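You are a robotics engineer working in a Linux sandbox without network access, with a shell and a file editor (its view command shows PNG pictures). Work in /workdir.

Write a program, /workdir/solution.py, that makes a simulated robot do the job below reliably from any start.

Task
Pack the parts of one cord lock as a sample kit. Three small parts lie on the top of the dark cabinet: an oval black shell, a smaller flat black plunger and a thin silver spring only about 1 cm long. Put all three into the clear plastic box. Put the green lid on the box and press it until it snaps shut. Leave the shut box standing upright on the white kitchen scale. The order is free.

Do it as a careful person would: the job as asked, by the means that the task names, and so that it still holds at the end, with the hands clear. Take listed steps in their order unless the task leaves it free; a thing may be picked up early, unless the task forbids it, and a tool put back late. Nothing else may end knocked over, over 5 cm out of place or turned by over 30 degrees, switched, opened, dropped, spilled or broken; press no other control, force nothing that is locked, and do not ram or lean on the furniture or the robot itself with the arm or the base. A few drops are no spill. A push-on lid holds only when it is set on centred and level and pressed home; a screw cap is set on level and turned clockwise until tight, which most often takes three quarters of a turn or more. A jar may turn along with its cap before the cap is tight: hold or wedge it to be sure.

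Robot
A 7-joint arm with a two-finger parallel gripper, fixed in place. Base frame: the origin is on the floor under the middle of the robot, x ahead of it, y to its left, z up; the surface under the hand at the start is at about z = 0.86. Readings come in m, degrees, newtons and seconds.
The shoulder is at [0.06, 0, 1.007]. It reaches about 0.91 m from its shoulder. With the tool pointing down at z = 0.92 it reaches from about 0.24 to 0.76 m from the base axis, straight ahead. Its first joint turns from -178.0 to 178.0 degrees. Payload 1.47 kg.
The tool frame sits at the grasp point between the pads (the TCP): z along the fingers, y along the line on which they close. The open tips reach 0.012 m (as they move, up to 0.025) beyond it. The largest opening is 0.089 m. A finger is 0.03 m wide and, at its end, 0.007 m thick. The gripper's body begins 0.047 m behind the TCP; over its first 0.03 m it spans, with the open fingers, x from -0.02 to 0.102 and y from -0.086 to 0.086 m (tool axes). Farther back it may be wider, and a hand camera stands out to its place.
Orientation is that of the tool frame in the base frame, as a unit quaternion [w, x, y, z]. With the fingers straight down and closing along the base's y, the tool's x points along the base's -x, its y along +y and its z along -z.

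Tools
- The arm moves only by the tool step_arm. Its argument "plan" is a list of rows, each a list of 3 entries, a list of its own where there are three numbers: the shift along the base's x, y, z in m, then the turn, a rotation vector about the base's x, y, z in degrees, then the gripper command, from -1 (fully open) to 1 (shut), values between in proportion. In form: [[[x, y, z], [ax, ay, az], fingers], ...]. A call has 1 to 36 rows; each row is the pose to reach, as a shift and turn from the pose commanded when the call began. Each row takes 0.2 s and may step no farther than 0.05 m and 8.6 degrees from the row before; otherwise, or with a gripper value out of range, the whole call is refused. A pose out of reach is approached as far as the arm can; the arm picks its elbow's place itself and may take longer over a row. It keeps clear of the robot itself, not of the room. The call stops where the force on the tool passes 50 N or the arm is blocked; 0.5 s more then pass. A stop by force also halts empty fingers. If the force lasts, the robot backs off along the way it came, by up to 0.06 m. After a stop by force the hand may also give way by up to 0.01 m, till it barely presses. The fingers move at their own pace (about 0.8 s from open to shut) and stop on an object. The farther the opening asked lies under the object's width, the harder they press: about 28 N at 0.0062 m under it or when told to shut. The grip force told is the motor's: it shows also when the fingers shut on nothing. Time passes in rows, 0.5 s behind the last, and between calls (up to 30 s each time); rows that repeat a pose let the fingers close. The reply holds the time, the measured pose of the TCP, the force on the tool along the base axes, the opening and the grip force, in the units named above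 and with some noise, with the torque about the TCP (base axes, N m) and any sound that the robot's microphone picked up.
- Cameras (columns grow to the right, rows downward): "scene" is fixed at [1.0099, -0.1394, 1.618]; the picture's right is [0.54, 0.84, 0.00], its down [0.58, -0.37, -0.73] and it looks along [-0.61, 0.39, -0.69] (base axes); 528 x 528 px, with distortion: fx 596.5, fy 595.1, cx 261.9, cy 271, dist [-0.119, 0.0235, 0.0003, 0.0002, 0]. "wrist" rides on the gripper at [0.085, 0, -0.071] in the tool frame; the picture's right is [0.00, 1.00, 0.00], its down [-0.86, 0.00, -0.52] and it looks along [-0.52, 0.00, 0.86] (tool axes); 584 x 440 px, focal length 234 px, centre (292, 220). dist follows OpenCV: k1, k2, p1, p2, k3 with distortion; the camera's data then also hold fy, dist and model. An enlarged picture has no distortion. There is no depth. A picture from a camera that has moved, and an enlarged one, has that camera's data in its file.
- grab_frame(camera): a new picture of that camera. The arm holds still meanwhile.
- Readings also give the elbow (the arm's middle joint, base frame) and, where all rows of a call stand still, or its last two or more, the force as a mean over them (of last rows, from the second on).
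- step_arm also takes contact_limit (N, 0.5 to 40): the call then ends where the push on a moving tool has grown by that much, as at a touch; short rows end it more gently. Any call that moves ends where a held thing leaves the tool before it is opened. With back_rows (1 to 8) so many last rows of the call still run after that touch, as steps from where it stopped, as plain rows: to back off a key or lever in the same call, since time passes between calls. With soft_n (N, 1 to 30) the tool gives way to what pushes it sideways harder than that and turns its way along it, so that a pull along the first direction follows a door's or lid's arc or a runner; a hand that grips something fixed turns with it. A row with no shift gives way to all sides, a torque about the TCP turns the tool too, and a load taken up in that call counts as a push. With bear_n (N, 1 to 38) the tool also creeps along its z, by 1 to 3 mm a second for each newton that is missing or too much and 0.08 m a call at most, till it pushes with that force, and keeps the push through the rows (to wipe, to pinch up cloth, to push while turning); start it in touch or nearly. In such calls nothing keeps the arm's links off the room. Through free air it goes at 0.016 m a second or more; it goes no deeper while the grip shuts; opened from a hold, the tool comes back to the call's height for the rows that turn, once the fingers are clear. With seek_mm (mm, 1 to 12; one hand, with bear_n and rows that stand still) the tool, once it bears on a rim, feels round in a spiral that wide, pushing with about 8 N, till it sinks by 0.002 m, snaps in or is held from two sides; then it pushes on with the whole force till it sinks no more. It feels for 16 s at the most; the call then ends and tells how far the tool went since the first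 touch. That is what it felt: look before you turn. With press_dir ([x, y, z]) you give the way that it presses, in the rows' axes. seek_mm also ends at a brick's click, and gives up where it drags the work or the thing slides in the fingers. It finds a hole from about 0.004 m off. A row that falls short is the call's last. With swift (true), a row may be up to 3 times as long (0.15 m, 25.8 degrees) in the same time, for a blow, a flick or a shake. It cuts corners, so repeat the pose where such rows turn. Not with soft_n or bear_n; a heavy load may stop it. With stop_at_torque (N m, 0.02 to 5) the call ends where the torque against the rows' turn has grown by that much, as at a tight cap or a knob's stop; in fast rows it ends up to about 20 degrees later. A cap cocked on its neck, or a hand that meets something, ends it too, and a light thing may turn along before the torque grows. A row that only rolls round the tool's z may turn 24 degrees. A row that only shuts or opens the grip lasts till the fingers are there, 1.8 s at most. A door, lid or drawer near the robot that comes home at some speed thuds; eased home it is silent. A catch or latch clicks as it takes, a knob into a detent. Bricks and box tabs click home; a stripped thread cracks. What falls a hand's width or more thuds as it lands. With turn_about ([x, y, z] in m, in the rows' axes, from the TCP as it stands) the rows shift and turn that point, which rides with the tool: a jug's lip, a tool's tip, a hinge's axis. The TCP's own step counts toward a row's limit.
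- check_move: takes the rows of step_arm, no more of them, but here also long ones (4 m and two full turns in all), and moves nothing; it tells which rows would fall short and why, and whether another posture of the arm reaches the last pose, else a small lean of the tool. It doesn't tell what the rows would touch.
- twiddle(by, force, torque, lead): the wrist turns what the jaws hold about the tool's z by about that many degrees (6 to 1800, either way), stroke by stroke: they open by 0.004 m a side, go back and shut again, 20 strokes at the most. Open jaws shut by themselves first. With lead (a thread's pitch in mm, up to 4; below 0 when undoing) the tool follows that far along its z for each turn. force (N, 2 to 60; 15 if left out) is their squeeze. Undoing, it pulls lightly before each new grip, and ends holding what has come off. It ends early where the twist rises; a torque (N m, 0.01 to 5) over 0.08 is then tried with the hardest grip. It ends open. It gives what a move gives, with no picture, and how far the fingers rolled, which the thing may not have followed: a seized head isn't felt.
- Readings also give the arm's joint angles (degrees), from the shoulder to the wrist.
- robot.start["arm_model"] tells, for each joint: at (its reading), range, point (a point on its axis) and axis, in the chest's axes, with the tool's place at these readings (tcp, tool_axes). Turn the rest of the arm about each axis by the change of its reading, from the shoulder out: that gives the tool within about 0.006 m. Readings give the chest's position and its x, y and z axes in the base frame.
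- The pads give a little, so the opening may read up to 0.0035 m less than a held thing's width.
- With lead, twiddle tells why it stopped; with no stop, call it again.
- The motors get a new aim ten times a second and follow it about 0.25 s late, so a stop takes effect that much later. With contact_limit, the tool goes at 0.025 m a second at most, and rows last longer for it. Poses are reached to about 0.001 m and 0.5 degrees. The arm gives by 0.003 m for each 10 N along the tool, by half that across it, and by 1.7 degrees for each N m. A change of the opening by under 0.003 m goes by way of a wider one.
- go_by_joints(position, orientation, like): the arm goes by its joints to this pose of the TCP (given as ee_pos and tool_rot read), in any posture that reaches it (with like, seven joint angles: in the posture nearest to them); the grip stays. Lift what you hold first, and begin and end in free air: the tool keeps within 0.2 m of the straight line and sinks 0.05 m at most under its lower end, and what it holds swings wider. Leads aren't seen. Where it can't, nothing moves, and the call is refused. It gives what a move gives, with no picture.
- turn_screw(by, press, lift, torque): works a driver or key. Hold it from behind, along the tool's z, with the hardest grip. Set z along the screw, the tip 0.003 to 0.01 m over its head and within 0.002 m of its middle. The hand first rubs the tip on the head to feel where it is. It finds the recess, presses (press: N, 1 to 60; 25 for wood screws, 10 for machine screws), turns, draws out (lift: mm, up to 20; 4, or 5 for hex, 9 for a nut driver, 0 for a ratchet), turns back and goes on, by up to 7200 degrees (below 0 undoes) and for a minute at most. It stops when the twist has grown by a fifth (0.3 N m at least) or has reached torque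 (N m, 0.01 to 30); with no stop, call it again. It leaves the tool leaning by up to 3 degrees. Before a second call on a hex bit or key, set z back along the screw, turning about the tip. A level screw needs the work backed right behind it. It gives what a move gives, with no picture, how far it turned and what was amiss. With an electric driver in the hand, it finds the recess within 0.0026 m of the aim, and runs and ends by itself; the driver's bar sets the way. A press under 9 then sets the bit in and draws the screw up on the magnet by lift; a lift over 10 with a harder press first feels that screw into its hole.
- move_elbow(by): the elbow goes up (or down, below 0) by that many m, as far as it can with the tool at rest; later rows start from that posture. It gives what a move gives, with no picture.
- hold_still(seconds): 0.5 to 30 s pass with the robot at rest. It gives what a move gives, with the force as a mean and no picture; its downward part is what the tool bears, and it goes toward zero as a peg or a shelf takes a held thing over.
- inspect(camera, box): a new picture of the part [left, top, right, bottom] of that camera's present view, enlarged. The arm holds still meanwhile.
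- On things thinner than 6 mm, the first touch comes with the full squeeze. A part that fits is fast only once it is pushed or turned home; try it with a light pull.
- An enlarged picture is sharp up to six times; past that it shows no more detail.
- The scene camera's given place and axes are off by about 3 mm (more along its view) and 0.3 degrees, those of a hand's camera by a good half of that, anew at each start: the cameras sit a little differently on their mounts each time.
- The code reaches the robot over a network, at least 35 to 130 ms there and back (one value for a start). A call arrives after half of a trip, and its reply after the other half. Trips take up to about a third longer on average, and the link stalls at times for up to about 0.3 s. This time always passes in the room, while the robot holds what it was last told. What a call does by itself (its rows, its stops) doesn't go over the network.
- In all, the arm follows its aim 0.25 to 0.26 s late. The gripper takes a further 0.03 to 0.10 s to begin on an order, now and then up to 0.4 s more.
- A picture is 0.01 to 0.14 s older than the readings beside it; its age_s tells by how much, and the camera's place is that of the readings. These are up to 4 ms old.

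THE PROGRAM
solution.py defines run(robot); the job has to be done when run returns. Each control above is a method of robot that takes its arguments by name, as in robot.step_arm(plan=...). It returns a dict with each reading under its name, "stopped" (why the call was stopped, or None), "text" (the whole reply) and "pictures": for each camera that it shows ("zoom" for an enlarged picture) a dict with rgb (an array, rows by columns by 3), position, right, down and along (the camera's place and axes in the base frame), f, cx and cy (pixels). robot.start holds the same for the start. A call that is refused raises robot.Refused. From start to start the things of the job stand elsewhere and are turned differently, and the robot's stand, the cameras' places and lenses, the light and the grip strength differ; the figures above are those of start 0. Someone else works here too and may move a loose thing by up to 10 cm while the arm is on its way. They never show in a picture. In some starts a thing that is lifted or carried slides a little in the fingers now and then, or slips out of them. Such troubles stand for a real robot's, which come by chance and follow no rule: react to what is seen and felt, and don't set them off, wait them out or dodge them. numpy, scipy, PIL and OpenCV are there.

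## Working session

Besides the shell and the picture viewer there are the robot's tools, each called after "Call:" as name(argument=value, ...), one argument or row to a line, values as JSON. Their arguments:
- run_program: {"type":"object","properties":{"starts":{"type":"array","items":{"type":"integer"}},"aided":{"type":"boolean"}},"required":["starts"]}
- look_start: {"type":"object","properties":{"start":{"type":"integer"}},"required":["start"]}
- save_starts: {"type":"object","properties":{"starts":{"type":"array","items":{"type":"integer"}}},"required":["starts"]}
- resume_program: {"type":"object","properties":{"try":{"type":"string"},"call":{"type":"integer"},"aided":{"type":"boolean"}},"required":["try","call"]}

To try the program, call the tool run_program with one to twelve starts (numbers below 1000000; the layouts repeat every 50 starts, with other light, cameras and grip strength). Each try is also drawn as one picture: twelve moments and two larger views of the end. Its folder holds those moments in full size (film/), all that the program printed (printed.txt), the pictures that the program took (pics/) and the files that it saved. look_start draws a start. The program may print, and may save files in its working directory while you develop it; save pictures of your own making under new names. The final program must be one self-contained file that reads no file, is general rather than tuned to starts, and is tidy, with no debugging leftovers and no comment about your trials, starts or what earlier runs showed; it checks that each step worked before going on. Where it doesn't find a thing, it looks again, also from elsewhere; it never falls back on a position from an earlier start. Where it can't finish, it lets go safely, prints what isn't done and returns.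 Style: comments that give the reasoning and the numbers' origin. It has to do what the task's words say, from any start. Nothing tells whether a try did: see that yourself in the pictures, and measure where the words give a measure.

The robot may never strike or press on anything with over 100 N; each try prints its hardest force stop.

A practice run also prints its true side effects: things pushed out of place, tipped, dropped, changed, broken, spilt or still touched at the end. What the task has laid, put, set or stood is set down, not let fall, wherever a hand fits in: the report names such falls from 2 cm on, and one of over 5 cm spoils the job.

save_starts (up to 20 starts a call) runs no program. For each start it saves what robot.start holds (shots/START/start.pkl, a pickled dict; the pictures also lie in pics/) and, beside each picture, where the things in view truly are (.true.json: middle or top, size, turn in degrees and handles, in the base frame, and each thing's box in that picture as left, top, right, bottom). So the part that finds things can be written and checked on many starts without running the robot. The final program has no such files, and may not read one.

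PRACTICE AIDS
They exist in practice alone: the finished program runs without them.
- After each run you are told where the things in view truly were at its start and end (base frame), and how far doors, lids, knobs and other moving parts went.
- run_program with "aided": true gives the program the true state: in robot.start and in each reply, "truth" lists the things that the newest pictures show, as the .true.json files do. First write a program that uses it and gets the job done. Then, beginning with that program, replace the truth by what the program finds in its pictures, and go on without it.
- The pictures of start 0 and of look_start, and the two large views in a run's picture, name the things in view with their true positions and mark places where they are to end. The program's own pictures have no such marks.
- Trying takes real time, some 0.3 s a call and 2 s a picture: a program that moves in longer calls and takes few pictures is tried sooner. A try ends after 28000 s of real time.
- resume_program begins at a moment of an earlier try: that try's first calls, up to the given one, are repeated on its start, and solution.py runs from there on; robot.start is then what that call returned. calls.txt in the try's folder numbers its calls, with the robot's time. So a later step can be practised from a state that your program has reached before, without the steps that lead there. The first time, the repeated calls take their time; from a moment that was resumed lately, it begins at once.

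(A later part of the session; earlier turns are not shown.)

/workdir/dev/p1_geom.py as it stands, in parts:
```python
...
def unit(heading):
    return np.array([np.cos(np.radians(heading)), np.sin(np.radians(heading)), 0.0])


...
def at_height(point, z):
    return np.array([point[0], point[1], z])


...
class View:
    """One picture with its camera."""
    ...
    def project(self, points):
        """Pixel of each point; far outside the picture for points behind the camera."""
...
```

View /workdir/dev/m.png

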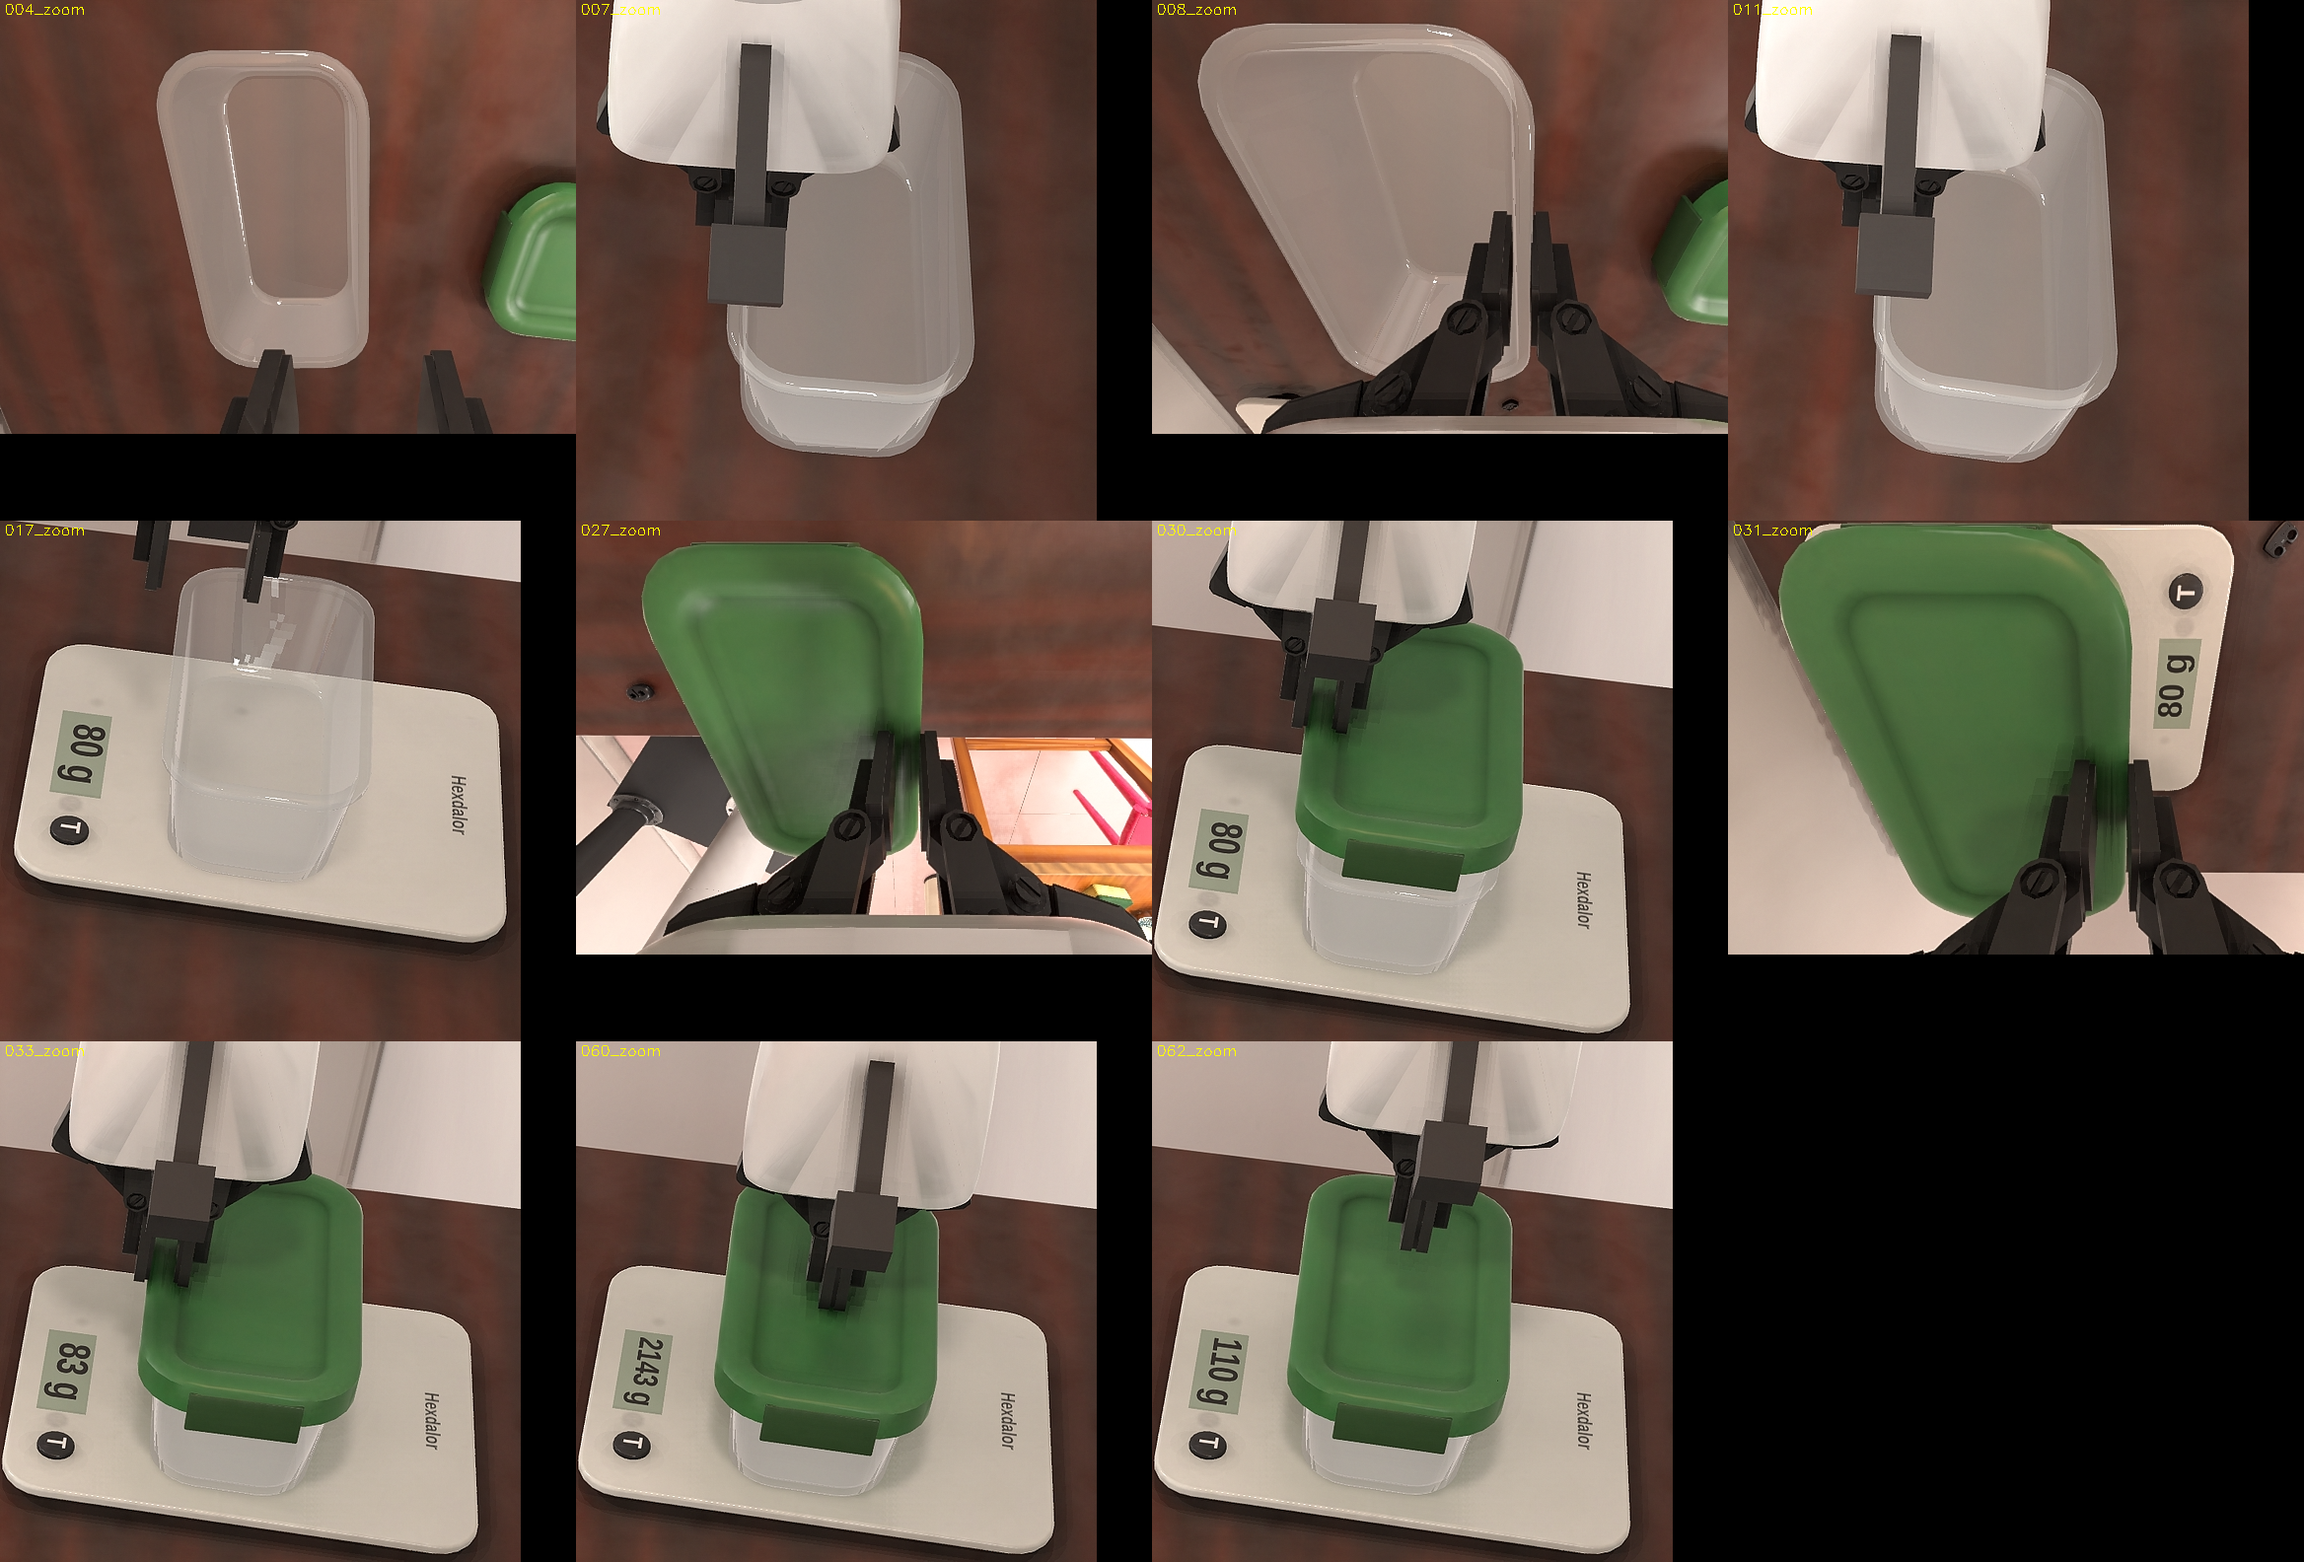

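View /workdir/dev/m2.png

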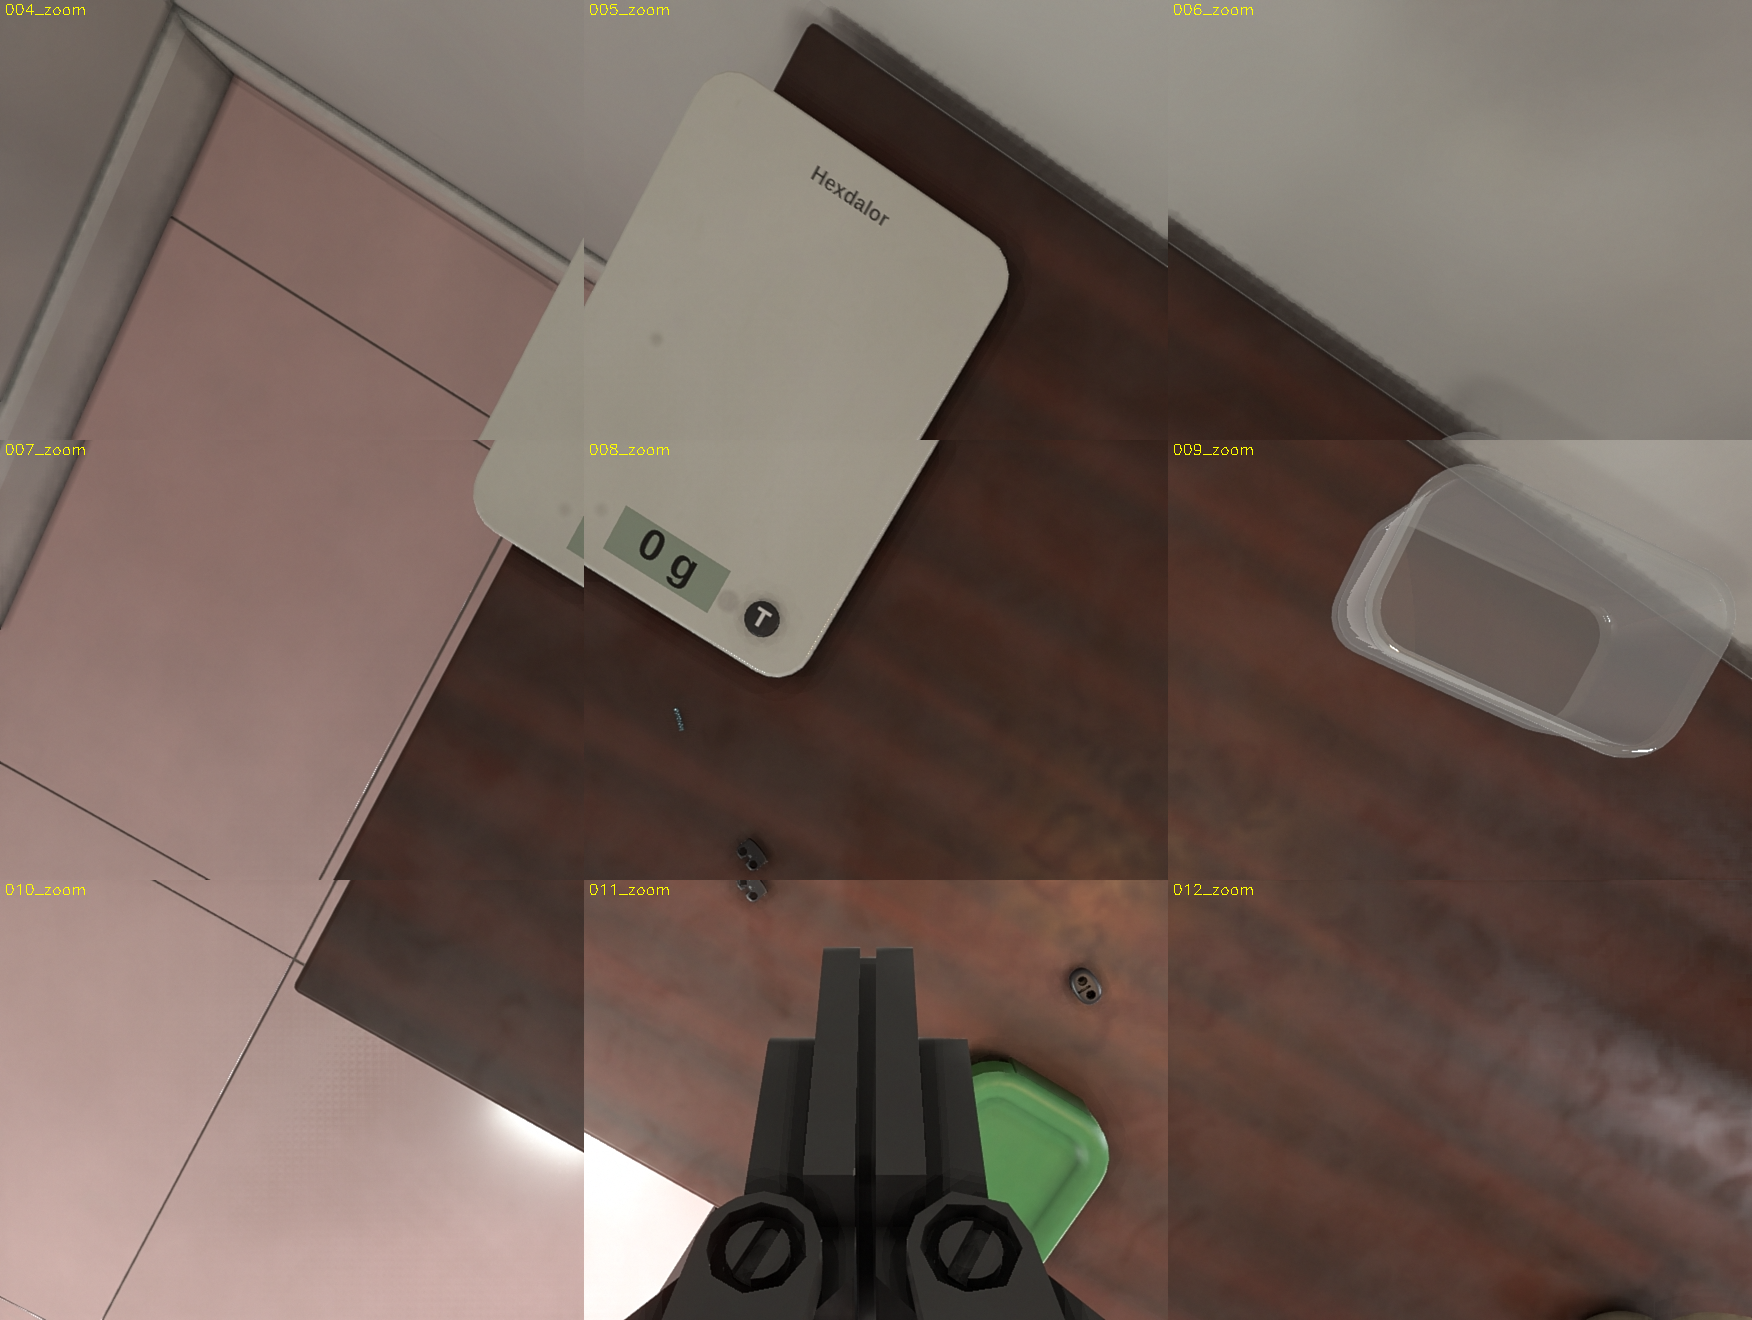

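```bash
cd /workdir; cat > dev/data.py <<'E'
import json,glob,cv2,numpy as np,os
def load(f):
    d=json.load(open(f[:-4]+'.json')); d['rgb']=cv2.imread(f)[...,::-1].copy(); return d
def pics(run,kind): return [load(f) for f in sorted(glob.glob(f'/workdir/runs/{run}/pics/*_{kind}.png'))]
def src(*names):
    return ''.join(open(f'/workdir/dev/{n}.py').read() for n in names)
def sheet(ims,cols,out='/workdir/dev/m.png',maxw=1800):
    H=max(i.shape[0] for i in ims);W=max(i.shape[1] for i in ims);o=[]
    for i in ims:
        if i.ndim==2: i=np.dstack([i]*3)
        c=np.zeros((H+2,W+2,3),np.uint8); c[:i.shape[0],:i.shape[1]]=np.clip(i,0,255); o.append(c)
    while len(o)%cols: o.append(o[0]*0)
    s=np.vstack([np.hstack(o[r:r+cols]) for r in range(0,len(o),cols)])
    if s.shape[1]>maxw: f=maxw/s.shape[1]; s=cv2.resize(s,None,fx=f,fy=f,interpolation=cv2.INTER_AREA)
    cv2.imwrite(out,s[...,::-1])
E
cd dev; cat > t_shape.py <<'E'
from data import *
exec(src('p0_head','p1_geom'))
def ortho(v,c,yaw,z,hx,hy,res):
    X,Y=np.meshgrid(np.arange(-hx,hx+1e-9,res),np.arange(-hy,hy+1e-9,res))
    P=at_height(c,z)+X[...,None]*unit(yaw)+Y[...,None]*unit(yaw+90)
    u,w=v.project(P); return cv2.remap(v.rgb,u.astype('f4'),w.astype('f4'),cv2.INTER_CUBIC)
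def rr(im,L,W,r,res,col):
    pts=[]
    for k,(sx,sy) in enumerate([(1,1),(-1,1),(-1,-1),(1,-1)]):
        for a in np.radians(np.linspace(90*k,90*k+90,12)): pts.append([sx*(L/2-r)+r*np.cos(a),sy*(W/2-r)+r*np.sin(a)])
    pts=np.array(pts)/res+[(im.shape[1]-1)/2,(im.shape[0]-1)/2]
    for p in pts[::1]: cv2.circle(im,tuple(np.round(p).astype(int)),1,col,-1)
ims=[]
z=pics('007_start0','zoom'); res=0.00025
im=ortho(View(z[0]),[0.639,0.226],142,0.920,0.1,0.06,res); rr(im,0.162,0.09,0.024,res,(0,255,255)); ims.append(im)
im=ortho(View(z[0]),[0.639,0.226],142,0.862,0.1,0.06,res); rr(im,0.140,0.068,0.015,res,(0,255,255)); ims.append(im)
im=ortho(View(z[5]),[0.478,0.086],45,0.975,0.1,0.06,res); rr(im,0.170,0.098,0.028,res,(0,255,255)); ims.append(im)
z=pics('003_start0','zoom')
im=ortho(View(z[4]),[0.479,0.086],45,0.884,0.1,0.06,res); rr(im,0.170,0.098,0.028,res,(0,255,255)); ims.append(im)
sheet(ims,2)
E
python3 t_shape.py
```

```text
(no output)
```

View /workdir/dev/m.png

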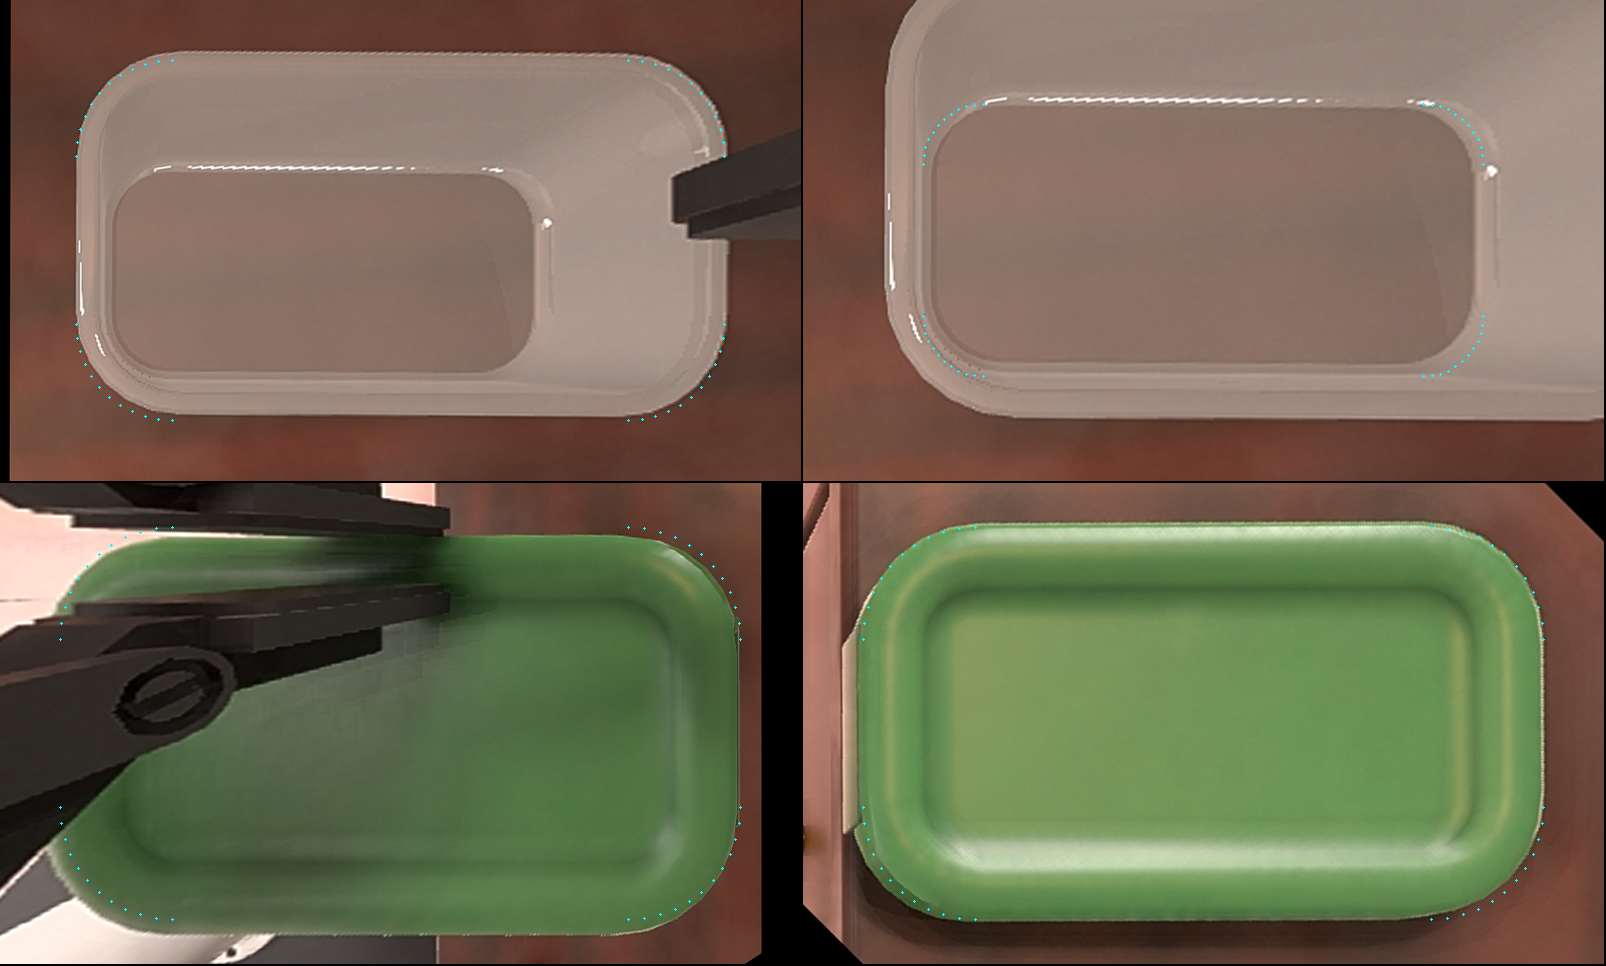

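```bash
cd /workdir; ls; ls dev; cat dev/p0_head.py dev/p1_geom.py; cat dev/lib0.py
```

```text
dev
pics
runs
shots
solution.py
start0
collect.py
data.py
e1.py
e2.py
e3.py
e4.py
lib0.py
m.png
m2.png
mont.py
ortho0.py
p0_head.py
p1_geom.py
rough.py
s0.png
s1.png
sheet.py
t_shape.py
truth.py
w0.png
import cv2
import numpy as np
from scipy import ndimage, optimize
from scipy.spatial.transform import Rotation

# ------------------------------------------------------------------ robot and things
UP = np.array([0.0, 0.0, 1.0])
TABLE_Z = 0.86          # the task's figure for the cabinet top; every descent ends by touch
FULL_OPEN = 0.0885      # opening at gripper command -1
TIP = 0.025             # reach of the tips beyond the TCP at openings under 0.035
CAMERA = np.array([0.085, 0.0, -0.071])     # wrist camera in the tool frame
CAMERA_LEAN = 31.2      # it looks this many degrees towards the fingers


class GiveUp(Exception):
    """A step failed beyond repair."""


# ------------------------------------------------------------------ geometry
def wrap(angle, period=360.0):
    return (angle + period / 2) % period - period / 2


def unit(heading):
    return np.array([np.cos(np.radians(heading)), np.sin(np.radians(heading)), 0.0])


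def heading_of(vector):
    return float(np.degrees(np.arctan2(vector[1], vector[0])))


def at_height(point, z):
    return np.array([point[0], point[1], z])


def flat_distance(a, b):
    return float(np.hypot(a[0] - b[0], a[1] - b[1]))


class Pose:
    """A tool pose. With the fingers down, heading is the way to the camera (the tool's x);
    pitch then swings the fingers towards the camera's side, roll towards the tool's y."""

    def __init__(self, p, heading, pitch=0.0, roll=0.0):
        self.p, self.heading, self.pitch, self.roll = np.array(p, float), heading, pitch, roll
        down = np.column_stack([unit(heading), unit(heading - 90), -UP])
        self.R = down @ Rotation.from_euler("YX", [pitch, -roll], degrees=True).as_matrix()

    @staticmethod
    def from_reading(reply):
        w, x, y, z = reply["tool_rot"]
        matrix = np.diag([1, -1, -1]) @ Rotation.from_quat([x, y, z, w]).as_matrix()
        yaw, pitch, roll = Rotation.from_matrix(matrix).as_euler("ZYX", degrees=True)
        return Pose(reply["ee_pos"], -yaw, pitch, -roll)

    def at(self, p):
        return Pose(p, self.heading, self.pitch, self.roll)

    def shifted(self, shift):
        return self.at(self.p + shift)

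    def blend(self, other, f):
        return Pose(self.p + f * (other.p - self.p), self.heading + f * (other.heading - self.heading),
                    self.pitch + f * (other.pitch - self.pitch), self.roll + f * (other.roll - self.roll))

    def turn_to(self, other):
        return Rotation.from_matrix(other.R @ self.R.T).as_rotvec(degrees=True)

    def world(self, points):
        return self.p + np.asarray(points) @ self.R.T

    def local(self, points):
        return (np.asarray(points) - self.p) @ self.R


class View:
    """One picture with its camera."""

    def __init__(self, picture):
        self.rgb = np.ascontiguousarray(picture["rgb"])
        self.height, self.width = self.rgb.shape[:2]
        self.position = np.array(picture["position"], float)
        self.axes = np.array([picture["right"], picture["down"], picture["along"]], float)
        self.f, self.fy = picture["f"], picture.get("fy", picture["f"])
        self.cx, self.cy = picture["cx"], picture["cy"]
        self.dist = picture.get("dist")

    def project(self, points):
        """Pixel of each point; far outside the picture for points behind the camera."""
        q = (np.asarray(points) - self.position) @ self.axes.T
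        depth = np.maximum(q[..., 2], 1e-3)
        x, y = q[..., 0] / depth, q[..., 1] / depth
        if self.dist is not None:
            k1, k2, p1, p2, k3 = self.dist
            r2 = np.minimum(x * x + y * y, 1.0)     # the polynomial folds back outside the field of view
            k = 1 + r2 * (k1 + r2 * (k2 + r2 * k3))
            x, y = (x * k + 2 * p1 * x * y + p2 * (r2 + 2 * x * x),
                    y * k + 2 * p2 * x * y + p1 * (r2 + 2 * y * y))
        return self.f * x + self.cx, self.fy * y + self.cy
import numpy as np, cv2, json
from scipy.spatial.transform import Rotation as Rot
np.set_printoptions(precision=4,suppress=True,linewidth=160)
def q2R(q): return Rot.from_quat([q[1],q[2],q[3],q[0]]).as_matrix()
def R2q(R):
    x,y,z,w=Rot.from_matrix(R).as_quat(); return [float(w),float(x),float(y),float(z)]
def Rz(d): return Rot.from_euler('z',d,degrees=True).as_matrix()
def rv(v): return Rot.from_rotvec(v,degrees=True).as_matrix()
DOWN=np.diag([-1.,1,-1])
def down(yaw): return Rz(yaw)@DOWN
def dirv(d): return np.array([np.cos(np.radians(d)),np.sin(np.radians(d)),0])
Z=np.array([0,0,1.])
def gcmd(w): return float(np.clip(1-2*w/0.0885,-1,1))
class Arm:
    def __init__(s,robot):
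        s.r=robot; s.take(robot.start); s.p=s.mp.copy(); s.R=s.mR.copy(); s.g=gcmd(s.last['grip_width']); s.T={}
        s.truth(robot.start)
    def truth(s,o):
        for t in o.get('truth') or []: s.T[t['name']]=t
    def take(s,o):
        s.last=o; s.mp=np.array(o['ee_pos']); s.mR=q2R(o['tool_rot'])
    def go(s,p=None,R=None,g=None,v=0.04,w=8,hold=2,say=True,**kw):
        p=s.p if p is None else np.array(p,float); R=s.R if R is None else R; g=s.g if g is None else g
        while True:
            d=p-s.p; a=Rot.from_matrix(R@s.R.T).as_rotvec(degrees=True)
            n=int(max(np.ceil(np.linalg.norm(d)/v),np.ceil(np.linalg.norm(a)/w),1))
            m=min(n,36-hold)
            rows=[[(d*i/n).tolist(),(a*i/n).tolist(),g] for i in range(1,m+1)]
            if m==n: rows+=[rows[-1]]*hold
            o=s.r.step_arm(plan=rows,**kw); s.take(o); s.truth(o); s.g=g
            p0=s.p.copy(); R0=s.R.copy(); s.p=s.p+d*m/n; s.R=rv(a*m/n)@s.R
            if say: s.say(o)
            if o['stopped']:
                if "row's line" in o['stopped'] and d@d>1e-8:
                    f=np.clip((s.mp-p0)@d/(d@d),0,1); s.p=p0+d*f; s.R=rv(a*f)@R0
                else: s.p=s.mp.copy(); s.R=s.mR.copy()
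                return o
            if m==n: return o
    def say(s,o):
        known=('time','ee_pos','tool_rot','wrist_force','torque','grip_width','grip_force','joint angles','elbow','chest position','chest axes','truth','pictures','text','stopped',"joints allow a turn about the tool's z of")
        print(f"t={o['time']} p={s.mp} err={(s.mp-s.p)*1000} aerr={np.linalg.norm(Rot.from_matrix(s.mR@s.R.T).as_rotvec(degrees=True)):.2f} F={o['wrist_force']} T={o['torque']} w={o['grip_width']} gf={o['grip_force']} q={o['joint angles']} stop={(o['stopped'] or '')[:200].replace('the force on the tool changed by as much as was asked; the commanded pose now lies on the row'+chr(39)+'s line, as far along as the tool got','TOUCH')}",{k:v for k,v in o.items() if k not in known and not k.startswith('stopped')} or '')
    def zoom(s,cam,P,half):
        if cam=='scene':
            c=s.r.start['pictures']['scene'] if 'scene' in s.r.start.get('pictures',{}) else s.r.grab_frame(camera='scene')['pictures']['scene']
            q=np.array(P)-c['position']; x=q@c['right']/(q@c['along']); y=q@c['down']/(q@c['along']); r2=x*x+y*y; k=1+c['dist'][0]*r2+c['dist'][1]*r2*r2 if 'dist' in c else 1
            u=c['f']*x*k+c['cx']; v=c['f']*y*k+c['cy']; h=max(44,half*c['f']/(q@c['along'])); W,H=528,528; hx=hy=h
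        else:
            q=s.mR.T@(np.array(P)-s.mp)-[0.085,0,-0.071]; d=q@[-0.518,0,0.855]
            u=292+234*q[1]/d; v=220+234*(q@[-0.855,0,-0.518])/d; hy=min(220,max(37,half*234/d)); hx=hy*584/440; W,H=584,440
        u=np.clip(u,hx,W-hx); v=np.clip(v,hy,H-hy)
        o=s.r.inspect(camera=cam,box=[int(u-hx),int(v-hy),int(u+hx),int(v+hy)]); s.truth(o); return o['pictures']['zoom']
    def show(s,*names):
        for n in names:
            t=s.T.get(n); print('   TRUE',n,t and (t.get('centre'),t.get('yaw'),t.get('tilt'),t.get('foot_top_z')))
S0=np.array([0.06,0,1.007])
def az(p): return np.degrees(np.arctan2(p[1],p[0]-0.06))
def wrap(a): return (a+180)%360-180
def ori(th,tilt=0): return Rz(th-180)@DOWN@rv([0,tilt,0])
def travel(a,p,th,tilt=0,g=None,**kw):
    x=a.R[:,0]; t0=np.degrees(np.arctan2(x[1],x[0])); ref=az(a.p)-a.last['joint angles'][6]; t0=ref+wrap(t0-ref)
    t1=az(p)+wrap(th-az(p)); n=int(abs(t1-t0)//150)+1; p0=a.p.copy()
    for i in range(1,n+1): o=a.go(p0+(np.array(p)-p0)*i/n,ori(t0+(t1-t0)*i/n,tilt),g,**kw)
    return o
```

```bash
cd /workdir; cat dev/collect.py dev/truth.py dev/data.py dev/t_shape.py; cat dev/e4.py; nproc; python -c "import cv2,scipy,numpy;print(cv2.__version__,scipy.__version__,numpy.__version__)"
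```

```text
import json
def run(robot):
    a=Arm(robot); S=a.T['kitchen scale pan']; sc=np.array(S['top']); sx=dirv(S['yaw']); sy=dirv(S['yaw']+90)
    C=sc+0.15*sx-0.15*sy; th=az(C); r=min(np.hypot(C[0]-0.06,C[1])+0.05,0.62)
    pose=Pose([0,0,0],th,22); cam=np.array([0.06,0,1.32])+r*dirv(th)
    p=cam-pose.R@CAMERA
    x=a.R[:,0]; t0=np.degrees(np.arctan2(x[1],x[0])); ref=az(a.p)-a.last['joint angles'][6]; t0=ref+wrap(t0-ref)
    P0=Pose(a.p,t0); P1=Pose(p,th,22); n=int(max(abs(th-t0)+10,np.linalg.norm(p-a.p)/0.045*8)/8)+1
    rows=[[(P0.blend(P1,i/n).p-P0.p).tolist(),P0.turn_to(P0.blend(P1,i/n)).tolist(),1] for i in range(1,n+1)]
    o=robot.step_arm(plan=rows+rows[-1:]*2); a.take(o); a.p=P1.p; a.R=P1.R; a.g=1; a.say(o)
    a.truth(robot.grab_frame(camera='wrist'))
    for j in range(3):
        for i in range(3):
            u=292+(i-1)*150; v=60+j*112
            a.truth(robot.inspect(camera='wrist',box=[u-80,v-60,u+80,v+60]))
    json.dump(a.T,open('truth.json','w'))
    a.show('small spring')
import pickle,json
def truth(i):
    T={}
    for c in ('scene','wrist'):
        for t in json.load(open(f'/workdir/shots/{i}/pics/000_{c}.true.json'))['things']: T[t['name']]=t
    return T
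def start(i): return pickle.load(open(f'/workdir/shots/{i}/start.pkl','rb'))
import json,glob,cv2,numpy as np,os
def load(f):
    d=json.load(open(f[:-4]+'.json')); d['rgb']=cv2.imread(f)[...,::-1].copy(); return d
def pics(run,kind): return [load(f) for f in sorted(glob.glob(f'/workdir/runs/{run}/pics/*_{kind}.png'))]
def src(*names):
    return ''.join(open(f'/workdir/dev/{n}.py').read() for n in names)
def sheet(ims,cols,out='/workdir/dev/m.png',maxw=1800):
    H=max(i.shape[0] for i in ims);W=max(i.shape[1] for i in ims);o=[]
    for i in ims:
        if i.ndim==2: i=np.dstack([i]*3)
        c=np.zeros((H+2,W+2,3),np.uint8); c[:i.shape[0],:i.shape[1]]=np.clip(i,0,255); o.append(c)
    while len(o)%cols: o.append(o[0]*0)
    s=np.vstack([np.hstack(o[r:r+cols]) for r in range(0,len(o),cols)])
    if s.shape[1]>maxw: f=maxw/s.shape[1]; s=cv2.resize(s,None,fx=f,fy=f,interpolation=cv2.INTER_AREA)
    cv2.imwrite(out,s[...,::-1])
from data import *
exec(src('p0_head','p1_geom'))
def ortho(v,c,yaw,z,hx,hy,res):
    X,Y=np.meshgrid(np.arange(-hx,hx+1e-9,res),np.arange(-hy,hy+1e-9,res))
    P=at_height(c,z)+X[...,None]*unit(yaw)+Y[...,None]*unit(yaw+90)
    u,w=v.project(P); return cv2.remap(v.rgb,u.astype('f4'),w.astype('f4'),cv2.INTER_CUBIC)
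def rr(im,L,W,r,res,col):
    pts=[]
    for k,(sx,sy) in enumerate([(1,1),(-1,1),(-1,-1),(1,-1)]):
        for a in np.radians(np.linspace(90*k,90*k+90,12)): pts.append([sx*(L/2-r)+r*np.cos(a),sy*(W/2-r)+r*np.sin(a)])
    pts=np.array(pts)/res+[(im.shape[1]-1)/2,(im.shape[0]-1)/2]
    for p in pts[::1]: cv2.circle(im,tuple(np.round(p).astype(int)),1,col,-1)
ims=[]
z=pics('007_start0','zoom'); res=0.00025
im=ortho(View(z[0]),[0.639,0.226],142,0.920,0.1,0.06,res); rr(im,0.162,0.09,0.024,res,(0,255,255)); ims.append(im)
im=ortho(View(z[0]),[0.639,0.226],142,0.862,0.1,0.06,res); rr(im,0.140,0.068,0.015,res,(0,255,255)); ims.append(im)
im=ortho(View(z[5]),[0.478,0.086],45,0.975,0.1,0.06,res); rr(im,0.170,0.098,0.028,res,(0,255,255)); ims.append(im)
z=pics('003_start0','zoom')
im=ortho(View(z[4]),[0.479,0.086],45,0.884,0.1,0.06,res); rr(im,0.170,0.098,0.028,res,(0,255,255)); ims.append(im)
sheet(ims,2)
def run(robot):
    a=Arm(robot); a.zoom('scene',[0.46,0.5,0.93],0.12)
    L=a.T['lid']; c=np.array(L['centre']); yaw=L['yaw']; v=dirv(yaw+90)
    P=c-v*0.042
    a.go([P[0],P[1],0.985],g=gcmd(0.03),hold=3)
    a.go([P[0],P[1],0.955],v=0.001,contact_limit=1.5,hold=0)
    a.go(a.p+Z*0.0005); a.go(g=1,hold=4)
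    a.go(a.p+Z*0.03,v=0.005); a.zoom('scene',[0.46,0.5,0.93],0.12); a.show('lid','spare lidded box')
2
4.12.0 1.16.1 2.3.5
```

```bash
cd /workdir; ls runs; ls runs/010_start1 runs/010_start1/pics; cat runs/010_start1/truth.json | head -c 3000; echo; cat dev/rough.py; cat dev/ortho0.py
```

```text
003_start0
004_start14
004_start21
004_start6
005_start0
006_start0
007_start0
008_start0
009_start0
010_start1
010_start10
010_start12
010_start16
010_start19
010_start2
010_start3
010_start4
010_start5
010_start7
010_start8
010_start9
runs/010_start1:
calls.txt
film
film.png
pics
printed.txt
solution.py
truth.json

runs/010_start1/pics:
000_scene.json
000_scene.png
000_wrist.json
000_wrist.png
002_wrist.json
002_wrist.png
004_zoom.json
004_zoom.png
005_zoom.json
005_zoom.png
006_zoom.json
006_zoom.png
007_zoom.json
007_zoom.png
008_zoom.json
008_zoom.png
009_zoom.json
009_zoom.png
010_zoom.json
010_zoom.png
011_zoom.json
011_zoom.png
012_zoom.json
012_zoom.png
{"cord lock shell": {"name": "cord lock shell", "centre": [0.538, 0.202, 0.863], "size": [0.022, 0.015, 0.007], "yaw": 9.0, "tilt": 0, "foot_top_z": [0.86, 0.867]}, "spare lidded box": {"name": "spare lidded box", "centre": [0.664, 0.385, 0.89], "size": [0.162, 0.09, 0.061], "yaw": 32.0, "tilt": 0, "foot_top_z": [0.86, 0.921]}, "cord lock plunger": {"name": "cord lock plunger", "centre": [0.524, 0.283, 0.862], "size": [0.016, 0.012, 0.004], "yaw": -142.0, "tilt": 0, "foot_top_z": [0.86, 0.864]}, "kitchen scale pan": {"name": "kitchen scale pan", "top": [0.387, 0.508, 0.878], "size": [0.146, 0.14], "yaw": 0.0}, "kitchen scale tare button": {"name": "kitchen scale tare button", "centre": [0.442, 0.404, 0.879], "handles": [[0.442, 0.404, 0.881]], "moves": "slides", "axis": [0.0, 0.0, -1.0], "now": -0.0, "shut_open": [0.0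, 0.002]}, "kitchen scale": {"name": "kitchen scale", "centre": [0.387, 0.49, 0.869], "size": [0.17, 0.22, 0.018], "yaw": 0.0, "tilt": 0, "foot_top_z": [0.86, 0.878]}, "lid": {"name": "lid", "centre": [0.697, 0.2, 0.878], "size": [0.17, 0.098, 0.017], "yaw": 90.0, "tilt": 0, "foot_top_z": [0.87, 0.887]}}
from truth import *
import numpy as np, cv2
def proj(c,P):
    q=P-c['position']; z=q@c['along']; z=np.where(z>0.02,z,np.nan); x=q@c['right']/z; y=q@c['down']/z
    if 'dist' in c:
        k1,k2,p1,p2,k3=c['dist']; r2=x*x+y*y; r2=np.where(r2<1,r2,np.nan); k=1+k1*r2+k2*r2*r2+k3*r2**3
        x,y=x*k+2*p1*x*y+p2*(r2+2*x*x),y*k+p1*(r2+2*y*y)+2*p2*x*y
    return np.nan_to_num(c['f']*x+c['cx'],nan=-9),np.nan_to_num(c.get('fy',c['f'])*y+c['cy'],nan=-9)
ims=[]
for i in range(40):
    d=start(i);T=truth(i); s=T['kitchen scale pan']; a=np.radians(s['yaw'])
    X,Y=np.meshgrid(np.arange(-0.4,1.0,0.005),np.arange(1,-1,-0.005))
    P=np.stack([X,Y,X*0+0.86],-1)
    xs=(X-s['top'][0])*np.cos(a)+(Y-s['top'][1])*np.sin(a); ys=-(X-s['top'][0])*np.sin(a)+(Y-s['top'][1])*np.cos(a)
    out=[]
    for cam in ('scene','wrist'):
        c=d['pictures'][cam]; u,v=proj(c,P)
        im=cv2.remap(c['rgb'],u.astype('f4'),v.astype('f4'),1).astype(float)
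        m=(xs>0)&(xs<0.22)&(ys>-0.36)&(ys<-0.17)&(im.sum(-1)>0)
        w=im[m]
        if len(w)<10: out.append('-'); continue
        m2=(abs(xs)<0.05)&(abs(ys)<0.05)&(im.sum(-1)>0)
        rg=w[:,0]/(w[:,1]+1)
        out.append(f"{np.median(w,0)} rg {np.round(np.percentile(rg,[10,50,90]),2)} R {np.percentile(w[:,0],[5,95]).round()} sc {np.median(im[m2],0) if m2.any() else ''}")
    print(i,*out,sep=' | ')
from truth import *
import numpy as np, cv2
def proj(c,P):
    q=P-c['position']; z=q@c['along']; x=q@c['right']/z; y=q@c['down']/z
    if 'dist' in c:
        k1,k2,p1,p2,k3=c['dist']; r2=x*x+y*y; k=1+k1*r2+k2*r2*r2+k3*r2**3
        x,y=x*k+2*p1*x*y+p2*(r2+2*x*x),y*k+p1*(r2+2*y*y)+2*p2*x*y
    return c['f']*x+c['cx'],c.get('fy',c['f'])*y+c['cy']
ims=[]
for i in [0,1,3,4,8,12,14,18,19,21,22,24,27,28,35,37]:
    d=start(i);T=truth(i); s=T['kitchen scale pan']; a=np.radians(s['yaw'])
    X,Y=np.meshgrid(np.arange(-0.25,0.8,0.002),np.arange(0.2,-0.5,-0.002))
    P=np.stack([s['top'][0]+X*np.cos(a)-Y*np.sin(a),s['top'][1]+X*np.sin(a)+Y*np.cos(a),X*0+0.86],-1)
    u,v=proj(d['pictures']['scene'],P)
    im=cv2.remap(d['pictures']['scene']['rgb'][...,::-1].copy(),u.astype('f4'),v.astype('f4'),1)
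    for y in (0.1,-0.4): cv2.line(im,(0,int((0.2-y)/0.002)),(525,int((0.2-y)/0.002)),(0,255,255),1)
    for x in (-0.1,0.7): cv2.line(im,(int((x+0.25)/0.002),0),(int((x+0.25)/0.002),350),(0,255,255),1)
    cv2.putText(im,str(i),(5,20),0,0.7,(0,255,255),2); ims.append(im)
cv2.imwrite('m.png',np.vstack([np.hstack(ims[r:r+4]) for r in range(0,16,4)]))
```

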